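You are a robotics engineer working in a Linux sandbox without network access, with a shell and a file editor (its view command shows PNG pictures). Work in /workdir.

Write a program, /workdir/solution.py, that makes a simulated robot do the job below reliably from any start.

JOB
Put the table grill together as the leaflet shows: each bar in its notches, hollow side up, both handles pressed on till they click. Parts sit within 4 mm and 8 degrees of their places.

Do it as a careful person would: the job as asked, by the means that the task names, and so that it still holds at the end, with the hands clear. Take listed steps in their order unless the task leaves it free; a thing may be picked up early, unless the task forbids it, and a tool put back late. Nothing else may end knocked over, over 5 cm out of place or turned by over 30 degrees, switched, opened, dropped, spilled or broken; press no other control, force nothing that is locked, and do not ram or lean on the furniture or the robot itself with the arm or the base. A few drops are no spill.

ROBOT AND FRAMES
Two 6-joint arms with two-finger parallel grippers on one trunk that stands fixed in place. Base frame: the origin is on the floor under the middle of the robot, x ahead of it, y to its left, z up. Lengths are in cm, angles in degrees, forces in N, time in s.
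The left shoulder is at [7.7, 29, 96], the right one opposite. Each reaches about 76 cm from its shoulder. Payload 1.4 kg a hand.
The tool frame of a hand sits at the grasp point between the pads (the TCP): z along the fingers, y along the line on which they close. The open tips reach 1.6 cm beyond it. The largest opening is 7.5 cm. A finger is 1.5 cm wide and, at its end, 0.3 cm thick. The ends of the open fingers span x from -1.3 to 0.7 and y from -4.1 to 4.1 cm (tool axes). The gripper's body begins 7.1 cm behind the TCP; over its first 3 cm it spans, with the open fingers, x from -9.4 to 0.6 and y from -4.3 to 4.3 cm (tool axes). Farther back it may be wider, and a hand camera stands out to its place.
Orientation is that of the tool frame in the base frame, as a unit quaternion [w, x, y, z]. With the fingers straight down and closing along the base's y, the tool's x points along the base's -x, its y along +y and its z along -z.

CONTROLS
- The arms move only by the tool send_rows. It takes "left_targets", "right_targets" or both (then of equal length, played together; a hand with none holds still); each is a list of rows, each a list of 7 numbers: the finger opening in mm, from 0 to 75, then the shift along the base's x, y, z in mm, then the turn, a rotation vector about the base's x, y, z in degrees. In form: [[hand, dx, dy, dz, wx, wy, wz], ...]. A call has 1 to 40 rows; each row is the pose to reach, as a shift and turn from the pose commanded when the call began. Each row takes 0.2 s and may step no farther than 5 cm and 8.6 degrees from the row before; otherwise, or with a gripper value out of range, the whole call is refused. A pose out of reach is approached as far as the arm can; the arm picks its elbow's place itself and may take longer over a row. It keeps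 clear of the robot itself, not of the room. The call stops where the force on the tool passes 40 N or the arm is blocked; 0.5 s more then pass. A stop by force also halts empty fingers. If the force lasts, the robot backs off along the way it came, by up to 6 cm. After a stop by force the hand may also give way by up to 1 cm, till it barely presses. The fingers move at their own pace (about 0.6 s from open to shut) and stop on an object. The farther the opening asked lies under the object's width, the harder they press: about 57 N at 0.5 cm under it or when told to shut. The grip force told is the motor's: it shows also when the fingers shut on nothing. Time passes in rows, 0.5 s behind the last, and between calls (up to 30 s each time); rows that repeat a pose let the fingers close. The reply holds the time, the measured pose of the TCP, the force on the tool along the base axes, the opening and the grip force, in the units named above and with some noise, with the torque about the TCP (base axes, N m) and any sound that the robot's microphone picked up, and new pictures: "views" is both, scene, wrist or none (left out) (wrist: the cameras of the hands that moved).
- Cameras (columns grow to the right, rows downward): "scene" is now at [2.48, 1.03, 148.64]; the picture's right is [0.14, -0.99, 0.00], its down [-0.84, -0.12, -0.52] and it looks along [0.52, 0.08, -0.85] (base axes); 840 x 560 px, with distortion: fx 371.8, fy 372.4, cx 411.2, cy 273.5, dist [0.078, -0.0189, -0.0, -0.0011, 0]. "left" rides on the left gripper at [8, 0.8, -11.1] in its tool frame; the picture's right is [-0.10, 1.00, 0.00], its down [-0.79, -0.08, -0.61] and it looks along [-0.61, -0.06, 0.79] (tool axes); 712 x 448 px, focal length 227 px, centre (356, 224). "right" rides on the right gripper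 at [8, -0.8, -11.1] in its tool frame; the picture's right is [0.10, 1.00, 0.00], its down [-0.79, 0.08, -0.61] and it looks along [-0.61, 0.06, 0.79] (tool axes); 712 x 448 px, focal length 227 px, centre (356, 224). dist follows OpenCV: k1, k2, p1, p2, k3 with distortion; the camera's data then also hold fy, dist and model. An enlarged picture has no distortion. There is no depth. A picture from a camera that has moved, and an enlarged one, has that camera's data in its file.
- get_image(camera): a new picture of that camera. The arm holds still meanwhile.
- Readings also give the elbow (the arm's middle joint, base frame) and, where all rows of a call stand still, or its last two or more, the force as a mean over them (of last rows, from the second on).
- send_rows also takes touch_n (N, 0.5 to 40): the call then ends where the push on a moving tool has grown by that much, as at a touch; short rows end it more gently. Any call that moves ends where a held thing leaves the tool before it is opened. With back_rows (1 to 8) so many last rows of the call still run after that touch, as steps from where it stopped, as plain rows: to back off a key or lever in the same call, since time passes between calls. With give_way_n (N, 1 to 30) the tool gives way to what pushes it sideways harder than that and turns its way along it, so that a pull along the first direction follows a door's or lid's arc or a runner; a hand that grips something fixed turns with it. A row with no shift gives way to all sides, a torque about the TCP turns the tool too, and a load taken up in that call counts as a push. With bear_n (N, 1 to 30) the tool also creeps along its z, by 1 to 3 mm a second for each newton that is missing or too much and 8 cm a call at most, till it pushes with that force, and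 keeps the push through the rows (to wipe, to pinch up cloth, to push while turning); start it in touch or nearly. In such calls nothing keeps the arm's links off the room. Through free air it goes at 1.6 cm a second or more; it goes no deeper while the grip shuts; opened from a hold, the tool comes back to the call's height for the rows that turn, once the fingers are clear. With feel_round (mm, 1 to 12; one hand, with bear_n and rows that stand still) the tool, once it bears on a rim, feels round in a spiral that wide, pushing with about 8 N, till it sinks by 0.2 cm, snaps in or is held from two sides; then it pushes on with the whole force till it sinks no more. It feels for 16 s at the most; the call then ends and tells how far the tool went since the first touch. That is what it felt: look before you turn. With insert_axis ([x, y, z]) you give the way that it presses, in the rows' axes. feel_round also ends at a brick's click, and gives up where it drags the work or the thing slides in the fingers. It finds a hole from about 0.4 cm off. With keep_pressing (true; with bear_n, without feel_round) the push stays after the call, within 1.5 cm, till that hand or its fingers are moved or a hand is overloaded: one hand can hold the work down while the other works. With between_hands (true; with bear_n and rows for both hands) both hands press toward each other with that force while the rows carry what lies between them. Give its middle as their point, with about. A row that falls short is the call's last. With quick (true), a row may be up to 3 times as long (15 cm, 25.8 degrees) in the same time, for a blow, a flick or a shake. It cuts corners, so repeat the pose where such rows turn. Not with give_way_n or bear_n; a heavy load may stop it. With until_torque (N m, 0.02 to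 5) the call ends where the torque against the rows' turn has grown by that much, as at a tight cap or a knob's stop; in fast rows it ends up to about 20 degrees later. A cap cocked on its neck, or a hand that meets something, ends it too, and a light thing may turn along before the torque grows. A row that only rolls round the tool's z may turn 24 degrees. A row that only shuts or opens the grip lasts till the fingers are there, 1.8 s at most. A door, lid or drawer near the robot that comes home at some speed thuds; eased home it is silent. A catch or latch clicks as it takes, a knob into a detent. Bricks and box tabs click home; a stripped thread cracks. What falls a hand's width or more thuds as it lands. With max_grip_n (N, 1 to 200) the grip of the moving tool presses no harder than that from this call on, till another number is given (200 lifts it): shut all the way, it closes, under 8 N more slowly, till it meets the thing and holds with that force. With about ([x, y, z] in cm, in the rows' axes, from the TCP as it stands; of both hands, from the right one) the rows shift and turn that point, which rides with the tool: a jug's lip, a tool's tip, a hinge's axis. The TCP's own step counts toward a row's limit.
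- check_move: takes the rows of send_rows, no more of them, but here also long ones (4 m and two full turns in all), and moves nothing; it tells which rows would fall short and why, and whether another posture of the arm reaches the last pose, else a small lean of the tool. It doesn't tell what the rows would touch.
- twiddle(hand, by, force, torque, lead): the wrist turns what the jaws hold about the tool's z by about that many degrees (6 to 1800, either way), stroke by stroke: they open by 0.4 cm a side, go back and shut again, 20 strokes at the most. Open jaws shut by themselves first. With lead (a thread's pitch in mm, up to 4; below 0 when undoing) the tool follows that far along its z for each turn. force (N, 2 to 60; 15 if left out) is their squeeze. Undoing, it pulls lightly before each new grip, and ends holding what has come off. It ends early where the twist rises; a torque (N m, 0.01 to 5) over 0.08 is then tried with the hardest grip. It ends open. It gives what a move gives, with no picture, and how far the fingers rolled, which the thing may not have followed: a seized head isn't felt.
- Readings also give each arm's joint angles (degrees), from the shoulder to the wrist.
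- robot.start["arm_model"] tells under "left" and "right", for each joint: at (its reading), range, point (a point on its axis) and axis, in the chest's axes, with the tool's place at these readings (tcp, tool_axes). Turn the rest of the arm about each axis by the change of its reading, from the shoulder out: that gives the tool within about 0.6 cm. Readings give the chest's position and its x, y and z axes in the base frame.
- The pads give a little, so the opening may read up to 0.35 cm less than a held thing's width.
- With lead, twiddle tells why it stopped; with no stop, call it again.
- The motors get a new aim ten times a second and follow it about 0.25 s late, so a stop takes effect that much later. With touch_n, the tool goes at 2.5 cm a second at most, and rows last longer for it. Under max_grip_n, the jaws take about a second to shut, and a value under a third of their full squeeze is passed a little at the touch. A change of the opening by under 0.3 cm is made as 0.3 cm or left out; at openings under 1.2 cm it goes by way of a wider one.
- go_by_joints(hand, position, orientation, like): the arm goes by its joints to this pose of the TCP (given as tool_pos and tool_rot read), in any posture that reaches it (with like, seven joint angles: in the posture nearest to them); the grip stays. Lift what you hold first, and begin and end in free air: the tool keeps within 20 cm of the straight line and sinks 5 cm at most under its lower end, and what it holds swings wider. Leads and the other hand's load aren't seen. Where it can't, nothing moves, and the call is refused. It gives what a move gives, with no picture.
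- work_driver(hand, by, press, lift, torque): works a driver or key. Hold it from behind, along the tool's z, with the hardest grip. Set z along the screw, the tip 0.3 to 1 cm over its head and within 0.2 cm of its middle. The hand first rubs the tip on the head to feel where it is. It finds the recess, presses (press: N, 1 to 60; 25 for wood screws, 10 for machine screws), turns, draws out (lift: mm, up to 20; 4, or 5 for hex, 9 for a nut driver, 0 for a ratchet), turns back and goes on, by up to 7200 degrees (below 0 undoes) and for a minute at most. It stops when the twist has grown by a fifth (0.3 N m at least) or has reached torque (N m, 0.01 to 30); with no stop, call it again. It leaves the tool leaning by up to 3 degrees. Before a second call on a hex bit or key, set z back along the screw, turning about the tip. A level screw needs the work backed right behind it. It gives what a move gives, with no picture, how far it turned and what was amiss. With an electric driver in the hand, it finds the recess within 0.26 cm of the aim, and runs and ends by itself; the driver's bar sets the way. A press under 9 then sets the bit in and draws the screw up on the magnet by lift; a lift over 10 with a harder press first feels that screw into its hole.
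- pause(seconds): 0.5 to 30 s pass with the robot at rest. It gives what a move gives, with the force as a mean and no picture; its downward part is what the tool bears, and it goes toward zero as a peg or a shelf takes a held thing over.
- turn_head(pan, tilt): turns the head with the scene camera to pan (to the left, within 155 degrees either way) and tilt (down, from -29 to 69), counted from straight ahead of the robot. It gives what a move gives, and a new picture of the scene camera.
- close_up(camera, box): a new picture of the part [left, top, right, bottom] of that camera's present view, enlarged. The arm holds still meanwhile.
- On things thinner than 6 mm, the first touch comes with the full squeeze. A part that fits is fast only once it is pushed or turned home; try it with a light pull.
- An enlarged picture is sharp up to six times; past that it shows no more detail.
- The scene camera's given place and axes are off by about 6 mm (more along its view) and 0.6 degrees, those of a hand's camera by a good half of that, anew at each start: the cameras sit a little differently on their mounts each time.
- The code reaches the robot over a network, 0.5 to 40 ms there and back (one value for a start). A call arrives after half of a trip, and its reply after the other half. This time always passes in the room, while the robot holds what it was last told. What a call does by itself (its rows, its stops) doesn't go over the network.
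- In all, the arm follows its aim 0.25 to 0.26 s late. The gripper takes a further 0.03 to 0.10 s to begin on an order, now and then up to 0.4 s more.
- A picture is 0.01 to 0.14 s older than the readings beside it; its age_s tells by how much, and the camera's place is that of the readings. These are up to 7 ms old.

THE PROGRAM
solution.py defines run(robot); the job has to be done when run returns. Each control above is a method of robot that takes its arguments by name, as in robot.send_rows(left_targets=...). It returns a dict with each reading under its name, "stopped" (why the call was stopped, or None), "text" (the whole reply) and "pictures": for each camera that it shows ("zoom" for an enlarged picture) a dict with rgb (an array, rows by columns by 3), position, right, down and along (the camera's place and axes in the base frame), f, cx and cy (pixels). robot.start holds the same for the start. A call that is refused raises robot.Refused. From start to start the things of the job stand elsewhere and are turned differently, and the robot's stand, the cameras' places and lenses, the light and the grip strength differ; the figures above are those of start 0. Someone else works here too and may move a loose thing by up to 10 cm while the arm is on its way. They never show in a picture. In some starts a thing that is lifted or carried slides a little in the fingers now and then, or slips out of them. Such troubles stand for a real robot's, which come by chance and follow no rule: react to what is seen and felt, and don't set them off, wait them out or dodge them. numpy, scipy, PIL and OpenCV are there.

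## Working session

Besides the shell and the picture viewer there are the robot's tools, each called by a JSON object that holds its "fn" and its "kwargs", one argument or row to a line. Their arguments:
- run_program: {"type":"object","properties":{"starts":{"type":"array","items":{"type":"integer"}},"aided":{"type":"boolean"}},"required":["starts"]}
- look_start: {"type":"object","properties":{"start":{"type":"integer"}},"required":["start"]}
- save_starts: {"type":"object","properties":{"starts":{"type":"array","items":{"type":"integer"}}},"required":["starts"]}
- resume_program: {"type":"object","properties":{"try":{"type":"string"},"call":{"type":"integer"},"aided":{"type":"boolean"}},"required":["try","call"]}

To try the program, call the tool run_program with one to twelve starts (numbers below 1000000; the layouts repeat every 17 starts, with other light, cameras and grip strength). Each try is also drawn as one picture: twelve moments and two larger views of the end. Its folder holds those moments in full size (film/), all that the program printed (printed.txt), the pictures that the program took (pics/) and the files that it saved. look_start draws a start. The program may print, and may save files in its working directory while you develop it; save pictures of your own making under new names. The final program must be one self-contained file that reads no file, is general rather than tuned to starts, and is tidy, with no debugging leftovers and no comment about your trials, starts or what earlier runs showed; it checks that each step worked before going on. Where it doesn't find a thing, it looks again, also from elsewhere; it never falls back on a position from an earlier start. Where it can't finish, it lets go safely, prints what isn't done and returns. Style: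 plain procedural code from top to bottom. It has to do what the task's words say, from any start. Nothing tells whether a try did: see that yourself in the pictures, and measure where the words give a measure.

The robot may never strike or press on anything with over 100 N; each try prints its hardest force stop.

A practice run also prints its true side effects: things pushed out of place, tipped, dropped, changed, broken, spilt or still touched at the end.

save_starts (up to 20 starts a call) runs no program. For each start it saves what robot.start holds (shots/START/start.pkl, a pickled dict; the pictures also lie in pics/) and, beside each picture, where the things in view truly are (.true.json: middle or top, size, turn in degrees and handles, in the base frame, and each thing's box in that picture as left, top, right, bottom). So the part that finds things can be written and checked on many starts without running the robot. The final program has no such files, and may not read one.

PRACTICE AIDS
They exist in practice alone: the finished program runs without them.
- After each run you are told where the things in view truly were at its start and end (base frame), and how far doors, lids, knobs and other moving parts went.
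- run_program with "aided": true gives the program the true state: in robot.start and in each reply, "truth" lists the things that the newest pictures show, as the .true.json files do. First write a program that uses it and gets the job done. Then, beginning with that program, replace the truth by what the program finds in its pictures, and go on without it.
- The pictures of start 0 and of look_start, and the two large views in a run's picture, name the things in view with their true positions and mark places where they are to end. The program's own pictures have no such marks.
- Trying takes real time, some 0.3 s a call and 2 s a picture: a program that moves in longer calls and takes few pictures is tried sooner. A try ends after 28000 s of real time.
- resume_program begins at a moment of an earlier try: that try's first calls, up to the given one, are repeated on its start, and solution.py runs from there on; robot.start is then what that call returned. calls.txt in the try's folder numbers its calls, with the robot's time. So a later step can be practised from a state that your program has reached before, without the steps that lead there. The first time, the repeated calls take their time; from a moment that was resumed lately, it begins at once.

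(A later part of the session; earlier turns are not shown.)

```bash
cd /workdir; cat src/p5.py
```

```text
# ---------------------------------------------------------------- choosing hands, grasps and stopovers

# Where the parts belong, in the grill's frame and in the leaflet's order.
SLOTS = ([('pan', flat(0, 0, 3.9)), ('grate', flat(0, 0, 6.33)), ('cup', flat(-10.3, 0, 3.0)),
          ('gutter', flat(-9.36, 0, 7.16))] + [('bar', flat(0, y, 9.08)) for y in NOTCHES]
         + [('handle', flat(0, y, 9.7)) for y in (-14.33, 14.33)])

# The way in, from the slot: where a part waits first, and then for each narrow passage
# the height at which it is lined up and the height at which it has to be right.
WAITS = {'pan': (-.3, 0, 8.2), 'grate': (0, 0, 6.2), 'cup': (-1.6, 0, 2.4), 'gutter': (-1.6, 0, 2.4),
         'bar': (0, 0, 3.4), 'handle': (0, 0, 3.8)}
GATES = {'pan': [(3.0, 2.2), (1.3, .7), (.45, 0)], 'grate': [(4.8, 3.9), (1.2, .2)], 'cup': [(1.2, .5)],
         'gutter': [(1.35, .65), (.4, 0)], 'bar': [(2.0, 1.25)], 'handle': [(2.5, 1.8)]}
FINGERTIP = pose((.62, 0, 1.42))


def grasp(kind, place, yaw, tilt, opening, width, cost=0.0):
    """A grasp, given for the part as it rests on the table, and kept in the part's frame."""
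    return {'pose': inv(resting(kind, 0, 0, 0)) @ tool(np.add(place, (0, 0, TABLE)), yaw, tilt),
            'opening': opening, 'width': width, 'release': 2.6 if kind == 'bar' else opening,
            'cost': cost + .004 * max(tilt - 36, 0) ** 2}


GRASPS = {
    'pan': [grasp('pan', (-.4, 0, 2.1), 0, tilt, 7, 5) for tilt in range(30, 50, 2)],
    'grate': ([grasp('grate', (-.4, 0, 2.2), 0, tilt, 7, 4.76) for tilt in range(30, 52, 3)]
              + [grasp('grate', (0, -1, 2.2), 90, tilt, 3, .82) for tilt in range(30, 52, 3)]),
    'cup': [grasp('cup', (-.3, 0, 2.7), 0, tilt, 5.6, 3.94) for tilt in range(10, 50, 6)],
    'gutter': [grasp('gutter', (-1.14, -2.6 * k, 2.0), 90 * k, tilt, 1.5, .15, .001 * (tilt - 15) ** 2)
               for k in (1, -1) for tilt in range(-25, 40, 10)],
    'bar': [grasp('bar', (-x, 0, 2.45), 0, tilt, 3.4, 2, .03 * x * x)
            for x in (2, 3.5, 5) for tilt in (10, 20, 30, 38, 44, 50)],
    'handle': [grasp('handle', (-.3, 0, 2.05), yaw, tilt, 4.4, 2.8) for yaw in (0, 180) for tilt in range(-30, 31, 5)],
}


def twins(kind, place):
    """The turns about its own axis that leave a part at this place looking the same."""
    step = 180 if kind not in ROUND else 10 if abs(place[2, 2]) > .7 else 360
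    return np.array([flat(0, 0, 0, yaw) for yaw in range(0, 360, step)])


def points_of(thing):
    return apply(thing['pose'], SHAPES[thing['kind']]['points'])


def all_but(things, *left_out):
    return [thing for thing in things if not any(thing is other for other in left_out)]


def solid_points(world, *left_out):
    return np.vstack([world['obstacles'], *map(points_of, all_but(world['things'], *left_out))])


def gap_to(shape, place, points):
    """The distance from the shape at this place to the nearest of the points, up to 2 cm."""
    local, corners = apply(inv(place), points), np.vstack(shape['solids'])
    near = ((local > corners.min(0) - 2) & (local < corners.max(0) + 2)).all(1)
    return depth(shape, local[near]).min(initial=2)


def barrier(margin, least, scale):
    return np.where(margin > least, (scale / np.maximum(margin, least)) ** 2, np.inf)


def reach_cost(arm, poses, rise):
    """Grows as tool poses, or the poses this much higher, come near the limits of the arm."""
    raised = poses.copy()
    raised[..., 2, 3] += rise
    joints, spare = joints_for(arm, np.array([poses, raised]))
    margin = np.minimum(joints - LOW, np.minimum(HIGH, (75, *HIGH[1:])) - joints).min((0, -1))
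    return barrier(spare.min(0), .3, 1.5) + barrier(margin, 3, 7)


def room_cost(place, opening, points):
    """Grows as the hand, on its way down to this pose, comes near the table or the points."""
    hand = hand_shape(opening)
    points = points[norm(points - place[:3, 3], axis=1) < 25]
    over_table = apply(place, np.vstack(hand['solids'][4:]))[:, 2].min() - TABLE
    gap = gap_to(hand, place, np.vstack([points - (0, 0, up) for up in (0, 2.5, 5, 8)]))
    return barrier(min(over_table, gap), .12, .4)


def grasp_costs(arm, kind, place, rise, points=None, fingers='opening'):
    """For each grasp of a part at this place: the cost, and the best of the tool poses that give it."""
    poses = place @ twins(kind, place)[:, None] @ np.array([option['pose'] for option in GRASPS[kind]])
    costs = np.where(poses[..., 2, 2] < -.1, reach_cost(arm, poses, rise), np.inf)
    if points is not None:
        for twin, index in np.argwhere(np.isfinite(costs)):
            costs[twin, index] += room_cost(poses[twin, index], GRASPS[kind][index][fingers], points)
    best, each = costs.argmin(0), np.arange(costs.shape[1])
    return costs[best, each] + [option['cost'] / 2 for option in GRASPS[kind]], poses[best, each]


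def rests_on_rim(kind, place):
    """Whether a pan or grate at this place in the grill's frame lies firmly on the rim."""
    points = SHAPES['grill']['points']
    points = apply(inv(place), points[points[:, 2] > RIM - .01])[:, :2]
    points = points[(abs(points) < SHAPES[kind]['points'][:, :2].max(0) - .9).all(1)]
    return len(points) > 5 and ConvexHull(points, qhull_options='QJ').equations[:, 2].max() < -1.6


@functools.lru_cache
def rim_spots(kind):
    spots = [flat(x, y, RIM, yaw) for x in range(-6, 1, 2) for y in range(-10, 11, 2) for yaw in range(-80, 91, 10)]
    return [spot for spot in spots if rests_on_rim(kind, spot)]


def stopovers(world, thing):
    """Places where a part could be laid down for a while."""
    kind, grill = thing['kind'], world['things'][0]['pose']
    if kind in ('pan', 'grate'):
        return [grill @ spot for spot in rim_spots(kind)]
    yaws = {'cup': [0], 'handle': range(0, 360, 30)}.get(kind, range(0, 180, 20))
    return [resting(kind, x, y, yaw) for x in range(28, 62, 3) for y in range(-36, 45, 3) for yaw in yaws]


def is_free(world, kind, spot, points):
    """Whether a part can lie at this stopover: on the rim, or well on the table and clear of all else."""
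    if spot[2, 3] > TABLE + 5:
        return True
    cells = np.int32((apply(spot, SHAPES[kind]['points'])[:, :2] - GRID[0, 0]) / CELL)
    if (cells < 0).any() or not world['table'][tuple(cells.T)].all():
        return False
    return gap_to(SHAPES[kind], spot, np.column_stack([points[:, :2], np.full(len(points), TABLE + 1)])) > 1.5


def plan_move(world, thing, goal, keep_clear=np.zeros((0, 3))):
    """The next leg for a part: straight to the goal, or to a stopover from where the goal is easier.

    With no goal, to any stopover. Gives the cost of the whole way, the arm, the grasp, and
    the tool's poses for taking and for leaving the part; the last item tells a stopover."""
    kind, arms, points = thing['kind'], world['arms'], solid_points(world, thing)
    rise = WAITS[kind][2]
    take, take_poses = map(np.array, zip(*[grasp_costs(arm, kind, thing['pose'], 4, points) for arm in arms]))

    def leg(cost, leave, leave_poses, stopover):
        a, g = np.unravel_index((take + leave).argmin(), take.shape)
        return {'cost': take[a, g] + leave[a, g] + cost, 'arm': arms[a], 'grasp': GRASPS[kind][g],
                'take': take_poses[a, g], 'leave': leave_poses[a, g], 'stopover': stopover}

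    def onward(costs):
        return 0 if goal is None else (costs + seat).min() + 2

    best = {'cost': np.inf}
    if goal is not None:
        seat, seat_poses = map(np.array, zip(*[grasp_costs(arm, kind, goal, rise, points, 'release') for arm in arms]))
        best = leg(0, seat, seat_poses, False)
    if best['cost'] < 9 or not np.isfinite(take.min()):
        return best
    spots = stopovers(world, thing)
    rough = [np.array([grasp_costs(arm, kind, spot, 3)[0] for arm in arms]) for spot in spots]
    bounds = [(take + costs).min() + onward(costs) for costs in rough]
    tried = 0
    for index in np.argsort(bounds):
        if bounds[index] >= best['cost'] or tried == 25:
            break
        if is_free(world, kind, spots[index], np.vstack([points, keep_clear])):
            tried += 1
            costs, poses = map(np.array, zip(*[grasp_costs(arm, kind, spots[index], 3, points) for arm in arms]))
            best = min(best, leg(onward(costs), costs, poses, True), key=lambda item: item['cost'])
    return best


def lies_loose(thing):
    return thing['kind'] != 'grill' and thing['slot'] is None


def pulls(arm, thing, points):
    """Ways to get at a part: where it lies, or for a flat one, after a pull with the fingertips towards the robot.

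    Each has its cost, the tool's poses during the pull, and the bodies that need room."""
    kind, place = thing['kind'], thing['pose']
    bearing = np.degrees(np.arctan2(place[1, 3] - 30 * arm['side'], place[0, 3] - 6))
    ways = itertools.product((0, -20, 20), range(4, 17, 2)) if kind in ('pan', 'grate') else []
    for swing, distance in [(0, 0), *ways]:
        back = -flat(0, 0, 0, bearing + swing)[:3, 0]
        shifts = np.linspace(0, distance, distance // 2 + 1)[:, None] * back
        costs, poses = grasp_costs(arm, kind, moved(place, shifts[-1]), 4, points)
        cost, path = 2 * costs.min() + .1 * distance + .02 * abs(swing), []
        room = [(hand_shape(GRASPS[kind][costs.argmin()]['opening']), poses[costs.argmin()])]
        if distance and cost < 20:
            inset = (SHAPES[kind]['points'].max(0) / (abs(back @ place[:3, :3]) + 1e-9))[:2].min() - 3
            tools = np.array([[tool(place[:3, 3] + inset * back + shift, bearing + swing, tilt) @ inv(FINGERTIP)
                               for tilt in range(26, 48)] for shift in shifts])
            efforts = reach_cost(arm, tools, 4) + np.arange(22) / 15
            path = [row[effort.argmin()] for row, effort in zip(tools, efforts)]
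            room += [(hand_shape(0), step) for step in path]
            room += [(SHAPES[kind], moved(place, shift)) for shift in shifts[1:]]
            cost += efforts[0].min() + barrier(min(gap_to(shape, step, points) for shape, step in room[1:]), .4, 1)
        yield {'cost': cost, 'arm': arm, 'path': path, 'room': room}


def plan_access(world, thing):
    """The best way to get at a part that is hard to take, with the loose parts that must give way first."""
    others = [other for other in world['things'] if lies_loose(other) and other is not thing]
    points = solid_points(world, thing, *others)
    ways = [way for arm in world['arms'] for way in pulls(arm, thing, points) if way['cost'] < 40]
    for way in ways:
        way['blockers'] = [other for other in others
                           if any(gap_to(shape, place, points_of(other)) < .7 for shape, place in way['room'])]
    return min(ways, key=lambda way: way['cost'] + 3 * len(way['blockers']), default=None)


def way_out(world, arm):
    """Tool poses that slide a part which was just gripped on the table out from under whatever overhangs it."""
    shape, place, points = SHAPES[arm['load']['kind']], carried(arm), solid_points(world, arm['load'])
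    shadow = points[points[:, 2] > TABLE + 2.5] * (1, 1, 0) + (0, 0, place[2, 3] + .1)
    if place[2, 3] > TABLE + 2.5 or gap_to(shape, place, shadow) > .4:
        return []
    for distance, lift, bearing in itertools.product(range(1, 12), (2.6, .9), range(0, 360, 30)):
        shifts = np.linspace(0, distance, distance + 1)[:, None] * flat(0, 0, 0, bearing)[:3, 0]
        path = np.array([moved(true_pose(arm), shift + (0, 0, lift)) for shift in shifts])
        if (gap_to(shape, moved(place, shifts[-1]), shadow) > 1 and np.isfinite(reach_cost(arm, path[-1], 4))
                and all(gap_to(shape, step @ arm['hold'], points) > .2 for step in path)
                and gap_to(hand_shape(arm['grasp']['opening']), path[-1], points) > .2):
            return [path[0], path[-1]]
    return []
```

```bash
cd /workdir; cat src/p6.py
```

```text
# ---------------------------------------------------------------- taking and placing

IN_HAND = (.4, .08, .4, 1, 5, 1)  # how a part can slide between flat pads, along and about the tool's axes
NUDGES = .18 * np.array([(0, 0, 0), (-1, 1, 0), (1, -1, 0), (1, 1, 0), (-1, -1, 0)])


def raised(place, height):
    return moved(place, (0, 0, height))


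def drawn_back(place, distance):
    """The tool pose, shifted level towards the side of its camera."""
    return moved(place, np.r_[distance * place[:2, 0] / norm(place[:2, 0]), 0])


def cruising(world, arm, place):
    """The tool pose, raised until the hand and its load pass over everything."""
    points = np.vstack(hand_shape(7.5)['solids'])
    if arm['load']:
        points = np.vstack([points, apply(arm['hold'], SHAPES[arm['load']['kind']]['points'])])
    top = solid_points(world, arm['load'])[:, 2].max()
    return raised(place, max(top + 3 - apply(place, points)[:, 2].min(), 0))


def approach(robot, world, arm, goal):
    """Up, across and down to the goal."""
    travel(robot, arm, cruising(world, arm, true_pose(arm)), cruising(world, arm, goal), goal)


def park(robot, world, arm):
    if not arm['parked']:
        if 'command' in arm:
            travel(robot, arm, cruising(world, arm, true_pose(arm)), true_pose(arm, PARKED))
        go_to_park(robot, arm)


def match(view, shape, place, screens):
    """The share of a shape's edges that the picture shows right at this place."""
    return fit(view, [(shape, place)], place, np.zeros(6), screens, rough=False)[1]


def is_there(view, kind, place, screens):
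    """Whether the picture shows the part at this place; a long one has to end where it should."""
    if kind in ('bar', 'gutter') and len(visible_edges(view, [(ends_of(kind), place)], screens)) >= 20:
        if match(view, ends_of(kind), place, screens) < .35:
            return False
    return match(view, SHAPES[kind], place, screens) > .5


def refit(view, kind, place, screens):
    """A part's pose near this place, and its score: as high and level as before, unless another fits much better."""
    level = fit_part(view, kind, place, (.5, .4, .04, .3, .3, 3), screens)
    anyhow = fit_part(view, kind, place, (.6, .6, .5, 4, 4, 4), screens)
    return level if level[1] > anyhow[1] - .08 else anyhow


def is_seated(place, goal, limit):
    return norm(place[:3, 3] - goal[:3, 3]) < limit and place[2, 2] > np.cos(np.radians(3.5))


def look_at_part(robot, world, arm, thing):
    """Finds a resting part again with the hand camera."""
    view, screens = hand_view(robot, arm)
    screens = locate(arm, view, screens, world['things']) + bodies_of(all_but(world['things'], thing))
    place = fit_part(view, thing['kind'], thing['pose'], ON_TABLE, screens)[0]
    if not is_there(view, thing['kind'], place, screens):
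        raise Trouble('the %s is no longer where it was' % thing['kind'])
    thing['pose'] = place


def look_at_load(robot, arm, landmarks, margin=.05):
    """Finds the hand among the landmarks, and whether the part has slid in it."""
    shape, hold = SHAPES[arm['load']['kind']], arm['hold']
    view, screens = hand_view(robot, arm)
    *hand, _ = locate(arm, view, screens + [(shape, carried(arm))], landmarks)
    to_tool = arm['mount'] @ inv(view['pose'])
    view['pose'] = arm['mount']
    screens = [(other, to_tool @ place) for other, place in hand + bodies_of(landmarks)]
    seen, whole = (len(visible_edges(view, [(shape, hold)], these)) for these in (screens, screens[:1]))
    if seen > .7 * whole:
        slide, score = fit(view, [(shape, hold)], np.eye(4), IN_HAND, screens)
        if score > max(.5, match(view, shape, hold, screens) + margin):
            arm['hold'] = slide @ hold


def come_near(robot, world, arm, thing, goal, opening):
    """Brings the empty hand over the goal, a little back so that its camera sees the part well."""
    if 'mount' not in arm:
        calibrate(robot, world, arm)
    arm['opening'] = opening
    approach(robot, world, arm, drawn_back(raised(goal, 5), 2))
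    look_at_part(robot, world, arm, thing)


def line_up(robot, arm, gate, height, limit=1.8):
    """Corrects the load, or the empty tool, until it stands ready to sink through the gate."""
    for _ in range(7):
        if settle(robot, arm, on_arc(arm, gate, height), limit, 1):
            break


def pick(robot, world, thing, leg):
    arm, option = leg['arm'], leg['grasp']
    thing['pose'] = leg['take'] @ inv(option['pose'])
    come_near(robot, world, arm, thing, leg['take'], option['opening'])
    settle(robot, arm, raised(thing['pose'] @ option['pose'], 2.4), 6, 2)
    look_at_part(robot, world, arm, thing)
    goal = thing['pose'] @ option['pose']
    line_up(robot, arm, raised(goal, .7), 1.5, 3.5)
    sink(robot, arm, goal[2, 3] + .1)
    settle(robot, arm, goal, 6, 2)
    set_fingers(robot, arm, 0)
    if abs(arm['gap'] - option['width']) > .5:
        set_fingers(robot, arm, option['opening'])
        raise Trouble('the fingers missed the %s' % thing['kind'])
    offset = step_between(np.eye(4), inv(true_pose(arm)) @ goal) * (1, 0, 1, 0, 1, 0)
    arm.update(load=thing, grasp=option, hold=moved(np.eye(4), offset) @ inv(option['pose']),
               origin=thing['pose'], clicked=False)
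    detour = way_out(world, arm)
    if detour:
        travel(robot, arm, *detour)
    settle(robot, arm, raised(carried(arm), 2.5), 10, 2)
    look_at_load(robot, arm, all_but(world['things'], thing), 0)


def pull_nearer(robot, world, thing, way):
    """Sets the shut fingertips on a flat part and draws it towards the robot."""
    arm, path = way['arm'], way['path']
    come_near(robot, world, arm, thing, path[0], 0)
    settle(robot, arm, raised(path[0], 1 if thing['kind'] == 'grate' else 2.4), 5, 3)
    glide(robot, arm, joints_for(arm, path[0])[0], free=False)
    pull = (path[-1] - path[0])[:3, 3] * (1, 1, 0)
    joints = joints_for(arm, path)[0]
    joints = [joints[0]] * 3 + [row for pair in zip(joints, joints[1:]) for row in np.linspace(*pair, 4)[1:]]
    forces = [4 * np.clip((index - 2) / 3, 0, 1) * pull / norm(pull) - (0, 0, min(index + 2, 4))
              for index in range(len(joints))]
    send(robot, arm, [command_for(arm, row) + give(arm, row, force) for row, force in zip(joints, forces)])
    send(robot, arm, [command_for(arm, arm['joints'])] * 2)
    settle(robot, arm, raised(true_pose(arm), 3), rounds=1)


def release(robot, arm, rise):
    let_go(arm)
    set_fingers(robot, arm, arm['grasp']['release'])
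    settle(robot, arm, raised(true_pose(arm), rise), rounds=1)


def lay_down(robot, world, arm, goal):
    """Lays the held part on the table or on the grill's rim."""
    approach(robot, world, arm, raised(goal, 2.5) @ inv(arm['hold']))
    arm['load']['pose'] = goal
    settle(robot, arm, raised(goal, .7), 6, 3)
    sink(robot, arm, goal[2, 3] - .3)
    push_down(robot, arm, 1)
    release(robot, arm, 2.5)


def lower(robot, arm, goal, nudge, landmarks):
    """Lets the load down through its gates, nudged aside at the upper ones; tells whether it got to the bottom."""
    kind = arm['load']['kind']
    levels = [max(narrow - .7, height) for (_, narrow), (height, _) in zip(GATES[kind], GATES[kind][1:])] + [-.15]
    for index, ((height, narrow), level) in enumerate(zip(GATES[kind], levels)):
        gate = moved(raised(goal, narrow), nudge * (narrow > 0))
        line_up(robot, arm, gate, height - narrow)
        if index == 0:
            look_at_load(robot, arm, landmarks)
            line_up(robot, arm, gate, height - narrow)
        sink(robot, arm, goal[2, 3] + level)
        if carried(arm)[2, 3] > goal[2, 3] + narrow + .8:
            return False
    push_down(robot, arm, 1.5)
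    return carried(arm)[2, 3] - goal[2, 3] < {'handle': 1.2, 'grate': .8}.get(kind, .5)


def press_home(robot, arm):
    """Pushes the held part down, harder each time, until it clicks."""
    for force in (23, 28, 33):
        try:
            push_down(robot, arm, force)
        except Trouble as trouble:
            print(trouble)
        if arm['clicked'] or not arm['load']:
            return


def sits_well(robot, arm, thing, goal, landmarks):
    """Whether the hand camera shows the part level and in the middle of its slot; notes where it is."""
    kind = thing['kind']
    if kind == 'bar':
        settle(robot, arm, drawn_back(true_pose(arm), 3), rounds=1)
    view, screens = hand_view(robot, arm)
    screens = locate(arm, view, screens + [(SHAPES[kind], goal)], landmarks)[:-1] + bodies_of(landmarks)
    thing['pose'], score = refit(view, kind, goal, screens)
    return score > .45 and is_seated(thing['pose'], goal, .38)


def put_in(robot, world, arm, goal):
    """Seats the held part at the goal and lets go; tells whether it then sits as it should."""
    thing, landmarks = arm['load'], assembly(world)
    kind = thing['kind']
    approach(robot, world, arm, moved(goal, landmarks[0]['pose'][:3, :3] @ WAITS[kind]) @ inv(arm['hold']))
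    thing['pose'] = goal
    look_at_load(robot, arm, landmarks)
    if kind in ('cup', 'gutter', 'pan'):
        settle(robot, arm, raised(goal, WAITS[kind][2]), 8, 2)
    if not any(lower(robot, arm, goal, nudge, landmarks) for nudge in NUDGES):
        raise Trouble('the %s does not go down into its place' % kind)
    if kind == 'handle':
        press_home(robot, arm)
    if arm['load']:
        release(robot, arm, WAITS[kind][2] + 1)
    return arm['clicked'] if kind == 'handle' else sits_well(robot, arm, thing, goal, landmarks)


# ---------------------------------------------------------------- the job

def clear_hands(robot, world):
    """Lays back what a hand still holds, and takes both arms out of the way."""
    for arm in world['arms']:
        if arm['load']:
            lay_down(robot, world, arm, arm['origin'])
        park(robot, world, arm)


def survey(robot, world, pan):
    """Finds everything anew, and checks that the parts on top of the grill still sit in their slots."""
    view, grill = head_view(robot, world, pan)
    layers = colour_layers(view)
    shift = grill @ inv(world['things'][0]['pose'])
    things = [thing for thing in world['things'] if thing['kind'] == 'grill' or thing['pose'][2, 3] > TABLE + 2.5]
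    for thing in things:
        thing['pose'] = shift @ thing['pose']
    for thing in things[1:]:
        if lies_loose(thing) or thing['kind'] not in ('pan', 'grate'):
            place, score = refit(view, thing['kind'], thing['pose'], bodies_of(all_but(things, thing)))
            if score < .5:
                things = all_but(things, thing)
            elif lies_loose(thing) or not is_seated(place, grill @ SLOTS[thing['slot']][1], .55):
                thing.update(pose=place, slot=None)
    find_on_table(view, layers, things)
    world.update(things=things, table=layers['table'], obstacles=obstacle_points(view, layers, things))


def face_handle(robot, world, thing):
    """Tells the dome of a lying handle from its bore, in a strongly enlarged picture."""
    view = make_view(enlarged(robot, world['head'], thing['pose'][:3, 3] + box((-6, 6), (-8, 8), (0,))))
    fits = [fit_part(view, 'handle', moved(thing['pose'], (0, 0, 0, 0, 0, turn)), (1.2, 1.2, .5, .5, .5, 5))
            for turn in (0, 180)]
    if fits[1][1] > fits[0][1]:
        thing['pose'] = moved(thing['pose'], (0, 0, 0, 0, 0, 180))


def move(robot, world, thing, leg, slot):
    """Takes a part to a stopover or into the slot."""
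    arm, goal = leg['arm'], leg['leave'] @ inv(leg['grasp']['pose'])
    pick(robot, world, thing, leg)
    if leg['stopover']:
        lay_down(robot, world, arm, goal)
    elif put_in(robot, world, arm, goal):
        thing['slot'] = slot
    else:
        raise Trouble('the %s does not sit as it should' % thing['kind'])


def advance(robot, world, slot):
    """Makes the next move that brings a part nearer to this slot."""
    kind, goal = SLOTS[slot][0], world['things'][0]['pose'] @ SLOTS[slot][1]
    loose = sorted((thing for thing in world['things'] if thing['kind'] == kind and lies_loose(thing)),
                   key=lambda thing: (thing['pose'][2, 3] < TABLE + 2.5, thing['pose'][1, 3]))
    if not loose:
        raise Trouble('no %s is to be seen' % kind)
    legs = []
    for thing in loose:
        if kind == 'handle' and thing['pose'][2, 3] < TABLE + 2:
            face_handle(robot, world, thing)
        legs.append((plan_move(world, thing, goal), thing))
        if legs[-1][0]['cost'] < 12:
            break
    leg, thing = min(legs, key=lambda item: item[0]['cost'])
    way = plan_access(world, thing) if leg['cost'] >= 12 else None
    if way and way['blockers']:
        room = np.vstack([apply(place, shape['points']) for shape, place in way['room']])
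        legs = [(plan_move(world, other, None, room), other) for other in way['blockers']]
        leg, thing = min(legs + [(leg, thing)], key=lambda item: item[0]['cost'])
    if way and way['path'] and thing['kind'] == kind:
        pull_nearer(robot, world, thing, way)
    elif np.isfinite(leg['cost']):
        move(robot, world, thing, leg, slot)
    else:
        raise Trouble('there is no way to take the %s' % kind)


def open_slots(world):
    filled = [thing['slot'] for thing in world['things']]
    return [slot for slot in range(len(SLOTS)) if slot not in filled]


def run(robot):
    world = {'arms': [new_arm('left', 1), new_arm('right', -1)], 'things': [new_thing('grill', flat(58, 0, TABLE))],
             'obstacles': np.zeros((0, 3))}
    tries, failures = np.zeros(len(SLOTS)), 0
    while failures < 9:
        try:
            clear_hands(robot, world)
            survey(robot, world, (0, 10, -10)[failures % 3])
            if not open_slots(world) or tries.max() >= 10 or failures >= 7:
                break
            tries[open_slots(world)[0]] += 1
            advance(robot, world, open_slots(world)[0])
            failures = 0
        except (Trouble, robot.Refused) as trouble:
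            print(trouble)
            failures += 1
    for slot in open_slots(world):
        print('not done: the %s of step %d is not in its place' % (SLOTS[slot][0], slot + 1))
```

```bash
cd /workdir; cat dev/tail.py; cat dev/base.py; cat dev/lg.sh; cat dev/b5.py; cat dev/b6.py; ls runs; nproc; free -g
```

```text
# ---- practice only
import time as _t, pickle as _pk
_L=open('log.txt','w');_S={'n':0,'view':None,'t0':_t.time(),'t':0,'truth':None}
np.set_printoptions(precision=2,suppress=True,linewidth=200)
def LOG(*a): print('%4d %4d'%(_t.time()-_S['t0'],_S['t']),*a,file=_L,flush=True)
def _name(shape): return next((k for k,v in SHAPES.items() if v is shape),'x')
def _flush():
    v=_S['view']
    if v is not None and v.get('_items'):
        sc=2 if v['size'][0]<900 else 1
        im=np.clip(np.exp(v['image'])-20,0,255);im=(255*(im/255)**.65).astype(np.uint8)[:,:,::-1];im=cv2.resize(im,None,fx=sc,fy=sc,interpolation=cv2.INTER_CUBIC)
        for px,col in v['_items']:
            for u,w in px: cv2.circle(im,(int(round(((u+.5)*sc-.5)*8)),int(round(((w+.5)*sc-.5)*8))),7,col,-1,cv2.LINE_AA,3)
        cv2.imwrite('v%03d.jpg'%v['_n'],im,[cv2.IMWRITE_JPEG_QUALITY,88])
_mv=make_view
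def make_view(p):
    v=_mv(p);v['_p']=dict(p,rgb=np.uint8(p['rgb']));v['_f']=[];v['_n']=_S['n'];v['_items']=[];_S['view']=v;return v
_fit=fit
def fit(view,bodies,frame,spread,screens=(),rough=True,outline_only=False):
    f,s=_fit(view,bodies,frame,spread,screens,rough,outline_only)
    if not _S.get('quiet') and not np.any(spread): LOG('  v%03d match'%view['_n'],_name(bodies[0][0]),'%.2f'%s)
    elif not _S.get('quiet'):
        _S['view']=view;view['_f'].append(dict(cam=view['pose'],bodies=[(_name(a),b) for a,b in bodies],frame=frame,spread=spread,screens=[(_name(a),b) for a,b in screens],out=f,score=s,gap=_S.get('gap')));_pk.dump((view['_p'],view['_f'],_S['truth']),open('f%03d.pkl'%view['_n'],'wb'))
        ch=f@inv(frame);e=visible_edges(view,[(a,ch@b) for a,b in bodies],screens,outline_only)
        LOG('  v%03d fit'%view['_n'],_name(bodies[0][0]),len(bodies),'%.2f'%s,len(e),step_between(frame,f))
        if s>.3: view['_items'].append((project(view,e[:,:3]),(0,0,255) if _name(bodies[0][0])=='grill' else (0,255,0)));_S['view']=view;_flush()
    return f,s
_fot=find_on_table
def find_on_table(view,layers,things):
    _S['quiet']=1;n=len(things);_fot(view,layers,things);_S['quiet']=0
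    view['_items']+=[(project(view,visible_edges(view,bodies_of([t]))[:,:3]),(255,255,0)) for t in things[n:]];_S['view']=view;_flush()
    LOG('table',' '.join('%s(%.0f,%.0f,%.0f)'%(t['kind'][:3],*t['pose'][:2,3],yaw_of(t['pose'])) for t in things[:1]+things[n:]),'MISSING' if missing(things) else '',*missing(things))
def _desc(T):
    y,l,p=Rotation.from_matrix(T[:3,:3]).as_euler('ZXY',degrees=True);return '(%.1f %.1f %.1f y%d t%d l%d)'%(*T[:3,3],round(y),round(180-p%360),round(l))
_pm=plan_move
def plan_move(world,thing,goal,*a):
    L=_pm(world,thing,goal,*a)
    LOG('PLAN',thing['kind'],'%.1f'%L['cost'],*((L['arm']['name'],_desc(L['take']),_desc(L['leave']),'stopover'*int(L['stopover'])) if np.isfinite(L['cost']) else ()));return L
_gl=glide
def glide(robot,arm,joints,*a,**k):
    goal=carried(arm,joints);b=step_between(carried(arm),goal);q=arm['joints'];_gl(robot,arm,joints,*a,**k);LOG('    glide',b[:3],'left',step_between(carried(arm),goal)[:3],'want',joints-q,'short',joints-arm['joints'])
_tr=travel
def travel(robot,arm,*w,**k):
    _tr(robot,arm,*w,**k);LOG('   travel',_desc(w[-1]),step_between(true_pose(arm),w[-1]),'q',arm['joints'].round())
_sf=set_fingers
def set_fingers(robot,arm,o):
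    _sf(robot,arm,o);LOG('  fingers',o,arm['gap'],_S['last'][arm['name']+'_grasp_force'])
_lo=locate
def locate(arm,*a):
    p=true_pose(arm);_S['gap']=arm['gap'];r=_lo(arm,*a);_D.append(dict(t='loc',arm=arm['name'],q=arm['joints'],pose=true_pose(arm),n=_S['n'],k=len(a[2])));LOG('   locate',step_between(p,true_pose(arm)),'err',arm['error']);return r
_D=[]
_dr=drive
def drive(robot,arm,path,free=True):
    q,c,x=arm['joints'],arm['command'],arm['extra'].copy();_dr(robot,arm,path,free)
    _D.append(dict(t='drv',arm=arm['name'],q0=q,c0=c,path=np.array(path),x=x,hold=arm['hold'],m=arm['motors'],q=arm['joints'],free=free,load=arm['load'] and arm['load']['kind'],n=_S['n'],F=_S['last'][arm['name']+'_ft_force']))
def _cmp(k,P,grill):
    T=_S['truth']
    if T and any(t['name']=='table grill' for t in T):
        g=[t for t in T if t['name']=='table grill'][0];G=flat(*g['centre'][:2],TABLE,g['yaw']+90)@flat(2.45,0,0)
        c=apply(inv(grill)@P,np.array([0,0,{'pan':1.075,'grate':1.15,'cup':1.75,'gutter':.8,'bar':1.06,'handle':0}[k]]))
        u=min([(norm(apply(inv(G),np.array(t['centre']))-c),i) for i,t in enumerate(T) if t['name'].split()[-1]==k],default=None)
        if u: t=T[u[1]];return 'est %s est-true %s yaw %.0f/%.0f tilt %.0f/%.0f'%(c,c-apply(inv(G),np.array(t['centre'])),(yaw_of(inv(grill)@P)+45)%90-45,(t['yaw']-g['yaw']+45)%90-45,np.degrees(np.arccos(min(1,P[2,2]))),t['tilt'])
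    return 'est %s tilt %.0f'%((inv(grill)@P)[:3,3],np.degrees(np.arccos(min(1,P[2,2]))))
_ll=look_at_load
def look_at_load(robot,arm,lm,*a):
    h=arm['hold'];_ll(robot,arm,lm,*a);LOG('  LOAD',_S['n'],_cmp(arm['load']['kind'],carried(arm),lm[0]['pose']),'slid %.1f %.0f'%(norm(step_between(h,arm['hold'])[:3]),norm(step_between(h,arm['hold'])[3:])))
_sw=sits_well
def sits_well(robot,arm,thing,goal,lm):
    r=_sw(robot,arm,thing,goal,lm);LOG('  SITS',r,_S['n'],thing['kind'],_cmp(thing['kind'],thing['pose'],lm[0]['pose']),'%.2f %.2f'%tuple(f['score'] for f in _S['view']['_f'][-2:]));return r
_pd=push_down
def push_down(robot,arm,f):
    a=carried(arm)[:3,3];_pd(robot,arm,f);LOG('  PUSH',f,a,carried(arm)[:3,3]-a,'clicked'*arm['clicked'])
_pa=plan_access
def plan_access(w,t):
    y=_pa(w,t);LOG('ACCESS',*(('%.1f'%y['cost'],[_desc(x) for x in y['path'][::max(1,len(y['path'])-1)]],[(b['kind'],b['pose'][:2,3]) for b in y['blockers']]) if y else ()));return y
_fh=face_handle
def face_handle(robot,w,t):
    a=t['pose'];_fh(robot,w,t);LOG('  FACE',t['pose'][:2,3],'dome %.0f'%np.degrees(np.arctan2(t['pose'][1,2],t['pose'][0,2])),'flipped'*(a is not t['pose']),'%.2f %.2f'%tuple(f['score'] for f in _S['view']['_f'][-2:]))
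_lg=let_go
def let_go(arm):
    c=carried(arm);t=_lg(arm);LOG('  LETGO',t['kind'],c[:3,3]);return t
_wo=way_out
def way_out(w,a):
    r=_wo(w,a)
    if r: LOG('  WAYOUT',step_between(true_pose(a),r[-1])[:3])
    return r
_lw=lower
def lower(robot,arm,goal,nudge,lm):
    r=_lw(robot,arm,goal,nudge,lm);LOG('  LOWER',r,arm['load']['kind'],nudge[:2],step_between(goal,carried(arm)));return r
_print=print
def print(*a,**k):
    _print(*a,**k)
    if 'file' not in k: LOG('PRINT',*a)
class _R:
    def __init__(s,r): s.r=r;s.start=r.start;s.Refused=r.Refused
    def __getattr__(s,n):
        f=getattr(s.r,n)
        def g(*a,**k):
            r=f(*a,**k);_S['n']+=1;_S['t']=r.get('t',_S['t']);_S['last']=r
            if 'truth' in r and n=='get_image': _S['truth']=r['truth']
            x=[l for l in r['text'].split('\n') if any(w in l for w in('sound','click','thud','heard'))]
            if x or r.get('stopped'): LOG('  ##',_S['n'],r.get('stopped'),*x)
            if _S.get('verbose') and n=='send_rows':
                h='left' if 'left_targets' in k else 'right';LOG('    ',_S['n'],r[h+'_tool_pos'],r[h+'_ft_force'],r[h+'_joint angles'],r[h+'_opening'])
            return r
        return g
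_adv=advance
def advance(robot,world,slot):
    LOG('=== slot',slot,SLOTS[slot][0],'call',_S['n']);_pk.dump(world|{'head':{k:v for k,v in world['head'].items() if k in('pose','f','centre','size')}},open('w%03d.pkl'%_S['n'],'wb'));return _adv(robot,world,slot)
_run=run
def run(robot):
    try: _run(_R(robot))
    finally: _pk.dump(_D,open('D.pkl','wb'))
    LOG('END')
import pickle,glob,sys,numpy as np
exec(''.join(open(f).read()+'\n' for f in sorted(glob.glob('/workdir/src/p?.py'))))
np.set_printoptions(precision=2,suppress=True,linewidth=200)
def shp(items,gap): return [(SHAPES[n] if n!='x' else hand_shape(round(gap,1),False),p) for n,p in items]
def frames(pat):
    for f in sorted(glob.glob('/workdir/runs/%s/f[0-9]*.pkl'%pat)):
        p,F,T=pickle.load(open(f,'rb'));yield f[14:-4],p,F,T
def sub(kind,keep):
    s=SHAPES[kind];return {**s,**{k:s[k][keep] for k in ('points','along','normal','normal2','smooth')}}
#!/bin/bash
# lg.sh run_start slotregex [pattern]
d=$(ls -d /workdir/runs/*${1%_*}_start${1#*_}); awk -v s="=== slot ($2) " '/=== slot/{on=($0~s)} on' $d/log.txt | cut -c11- | grep -E "${3:-===|PLAN|LOAD|PRINT|##|fingers|SITS|PUSH|ACCESS|FACE|LETGO}" | sed -E 's/ +/ /g; s/\[ /[/g' | cut -c1-150
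exec(open('/workdir/dev/base.py').read())
CZ={'pan':1.075,'grate':1.15,'cup':1.75,'gutter':.8,'bar':1.06,'handle':0}
def err(k,P,grill,T):
    g=[t for t in T if t['name']=='table grill']
    if not g: return None
    g=g[0];G=flat(*g['centre'][:2],TABLE,g['yaw']+90)@flat(2.45,0,0)
    c=apply(inv(grill)@P,np.array([0,0,CZ[k]]))
    u=[c-apply(inv(G),np.array(t['centre'])) for t in T if t['name'].split()[-1]==k]
    return min(u,key=norm) if u else None
data=[]
for n,p,F,T in frames('014_start*'):
    if p['rgb'].shape[1]>800 or F[0]['bodies'][0][0]!='grill' or len(F)<2 or not T: continue
    if abs(F[1]['frame'][:2,3]-F[0]['bodies'][0][1][:2,3]).max()<15 and F[1]['frame'][2,3]>TABLE+2.9: data.append((n,p,F,T))
print(len(data))
mv0,ep0=make_view,edge_peaks
def variant(gamma):
    def mv(picture):
        v=mv0(picture);v['soft']=cv2.GaussianBlur((np.float32(picture['rgb'])+20)**gamma,(0,0),.8);return v
    def ep(view, pixels, normal, reach):
        offsets = np.arange(-reach - 1, reach + 1.01, .5)
        line = pixels[:, None] + offsets[:, None] * normal[:, None]
        profile = 0
        for side in (-1.5, 0, 1.5):
            at = np.float32(line + side * normal[:, None, ::-1] * (1, -1))
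            profile += cv2.remap(view['soft'], at, None, cv2.INTER_CUBIC, borderMode=cv2.BORDER_REPLICATE) / 3
        slope = norm(profile[:, 2:] - profile[:, :-2], axis=2)
        L=np.log(np.maximum(profile,1))/gamma
        rel= norm(L[:, 2:] - L[:, :-2], axis=2)[:,1:-1]
        before, middle, after = slope[:, :-2], slope[:, 1:-1], slope[:, 2:]
        peak = (middle > before) & (middle >= after) & (rel > view['noise'])
        offsets = offsets[2:-2] + .25 * (before - after) / np.minimum(before - 2 * middle + after, -1e-9)
        return np.where(peak, offsets, 0), np.where(peak, rel ** 2 / (rel ** 2 + .01), 0)
    return mv,ep
for gamma in (0,1,2):
    make_view,edge_peaks=variant(gamma) if gamma else (mv0,ep0)
    res={}
    for n,p,F,T in data:
        v=make_view(p);cam=v['pose']=F[1]['cam'];f=F[0]
        D=F[1]['cam']@inv(f['cam']);sc=[(s,D@q) for s,q in shp(f['screens'][:1],f['gap'])]+[(SHAPES[F[1]['bodies'][0][0]],F[1]['out'])]
        fr,s=fit(v,shp(f['bodies'],0),cam,f['spread'],sc,False);v['pose']=cam@inv(fr)@cam
        f=F[1];k=f['bodies'][0][0];seated=len(F)==3
        P,s2=fit(v,[(SHAPES[k],f['out'])],f['out'],(.3,.3,.3,2,2,2),shp(f['screens'],f['gap']),False)
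        e=err(k,P,F[0]['bodies'][0][1],T)
        if e is not None and norm(e)<.6: res.setdefault((k,seated),[]).append(np.r_[e,s,s2])
    print('gamma',gamma)
    for k in sorted(res): print('  ',k,len(res[k]),np.mean(res[k],0),np.std(res[k],0)[:3])
exec(open('/workdir/dev/b5.py').read().split('mv0,ep0')[0])
data=[d for d in data if d[2][1]['bodies'][0][0]=='bar'][::2]
V=[]
for n,p,F,T in data:
    v=make_view(p);v['pose']=F[1]['cam'];V.append(v)
def bar(w=1,wi=.79,H=2.12,sh=1.31,si=1.4,vi=.66,vo=.34,L=9.5):
    solids = []
    for k in (1, -1):
        solids += [prism((-L, L), [(k * wi, H), (k*w, H), (k*w, sh), (k * wi, si)]),
                   prism((-L, L), [(k*w, sh), (k * wi, si), (0, vi), (0, vo)])]
        solids += [prism((j * 6.95, j * 7.26), [(0, 0), (k*w, 0), (k*w, sh), (0, vo)]) for j in (1, -1)]
    return make_shape(solids,.4)
for kw in ({},dict(w=1.02,wi=.81),dict(wi=.82),dict(wi=.85),dict(w=1.02,wi=.83),dict(w=1.02,wi=.83,vi=.6),dict(w=1.02,wi=.83,vi=.72),dict(w=1.02,wi=.83,si=1.3),dict(w=1.02,wi=.83,si=1.5)):
    S=bar(**kw);res={}
    for (n,p,F,T),v in zip(data,V):
        f=F[1];P,s2=fit(v,[(S,f['out'])],f['out'],(.3,.3,.3,2,2,2),shp(f['screens'],f['gap']),False)
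        e=err('bar',P,F[0]['bodies'][0][1],T)
        if e is not None and norm(e)<.6: res.setdefault(len(F)==3,[]).append(np.r_[e,s2])
    print(kw,*[(np.mean(res[k],0).round(3).tolist(),np.std(res[k],0)[:3]) for k in sorted(res)])
002_start1
003_start0
004_start0
005_start0
006_start0
006_start1
006_start2
006_start3
006_start4
006_start5
006_start6
006_start7
006_start8
007_start10
007_start11
007_start12
007_start13
007_start14
007_start15
007_start16
007_start9
008_start0
008_start1
008_start3
009_start0
009_start1
010_start0
010_start1
010_start11
010_start9
011_start0
011_start1
011_start11
011_start9
012_start9
013_start9
014_start1
014_start2
014_start6
014_start9
015_start6
016_start0
016_start4
016_start5
016_start7
2
               total        used        free      shared  buff/cache   available
Mem:               3           0           3           0           0           3
Swap:              0           0           0
```

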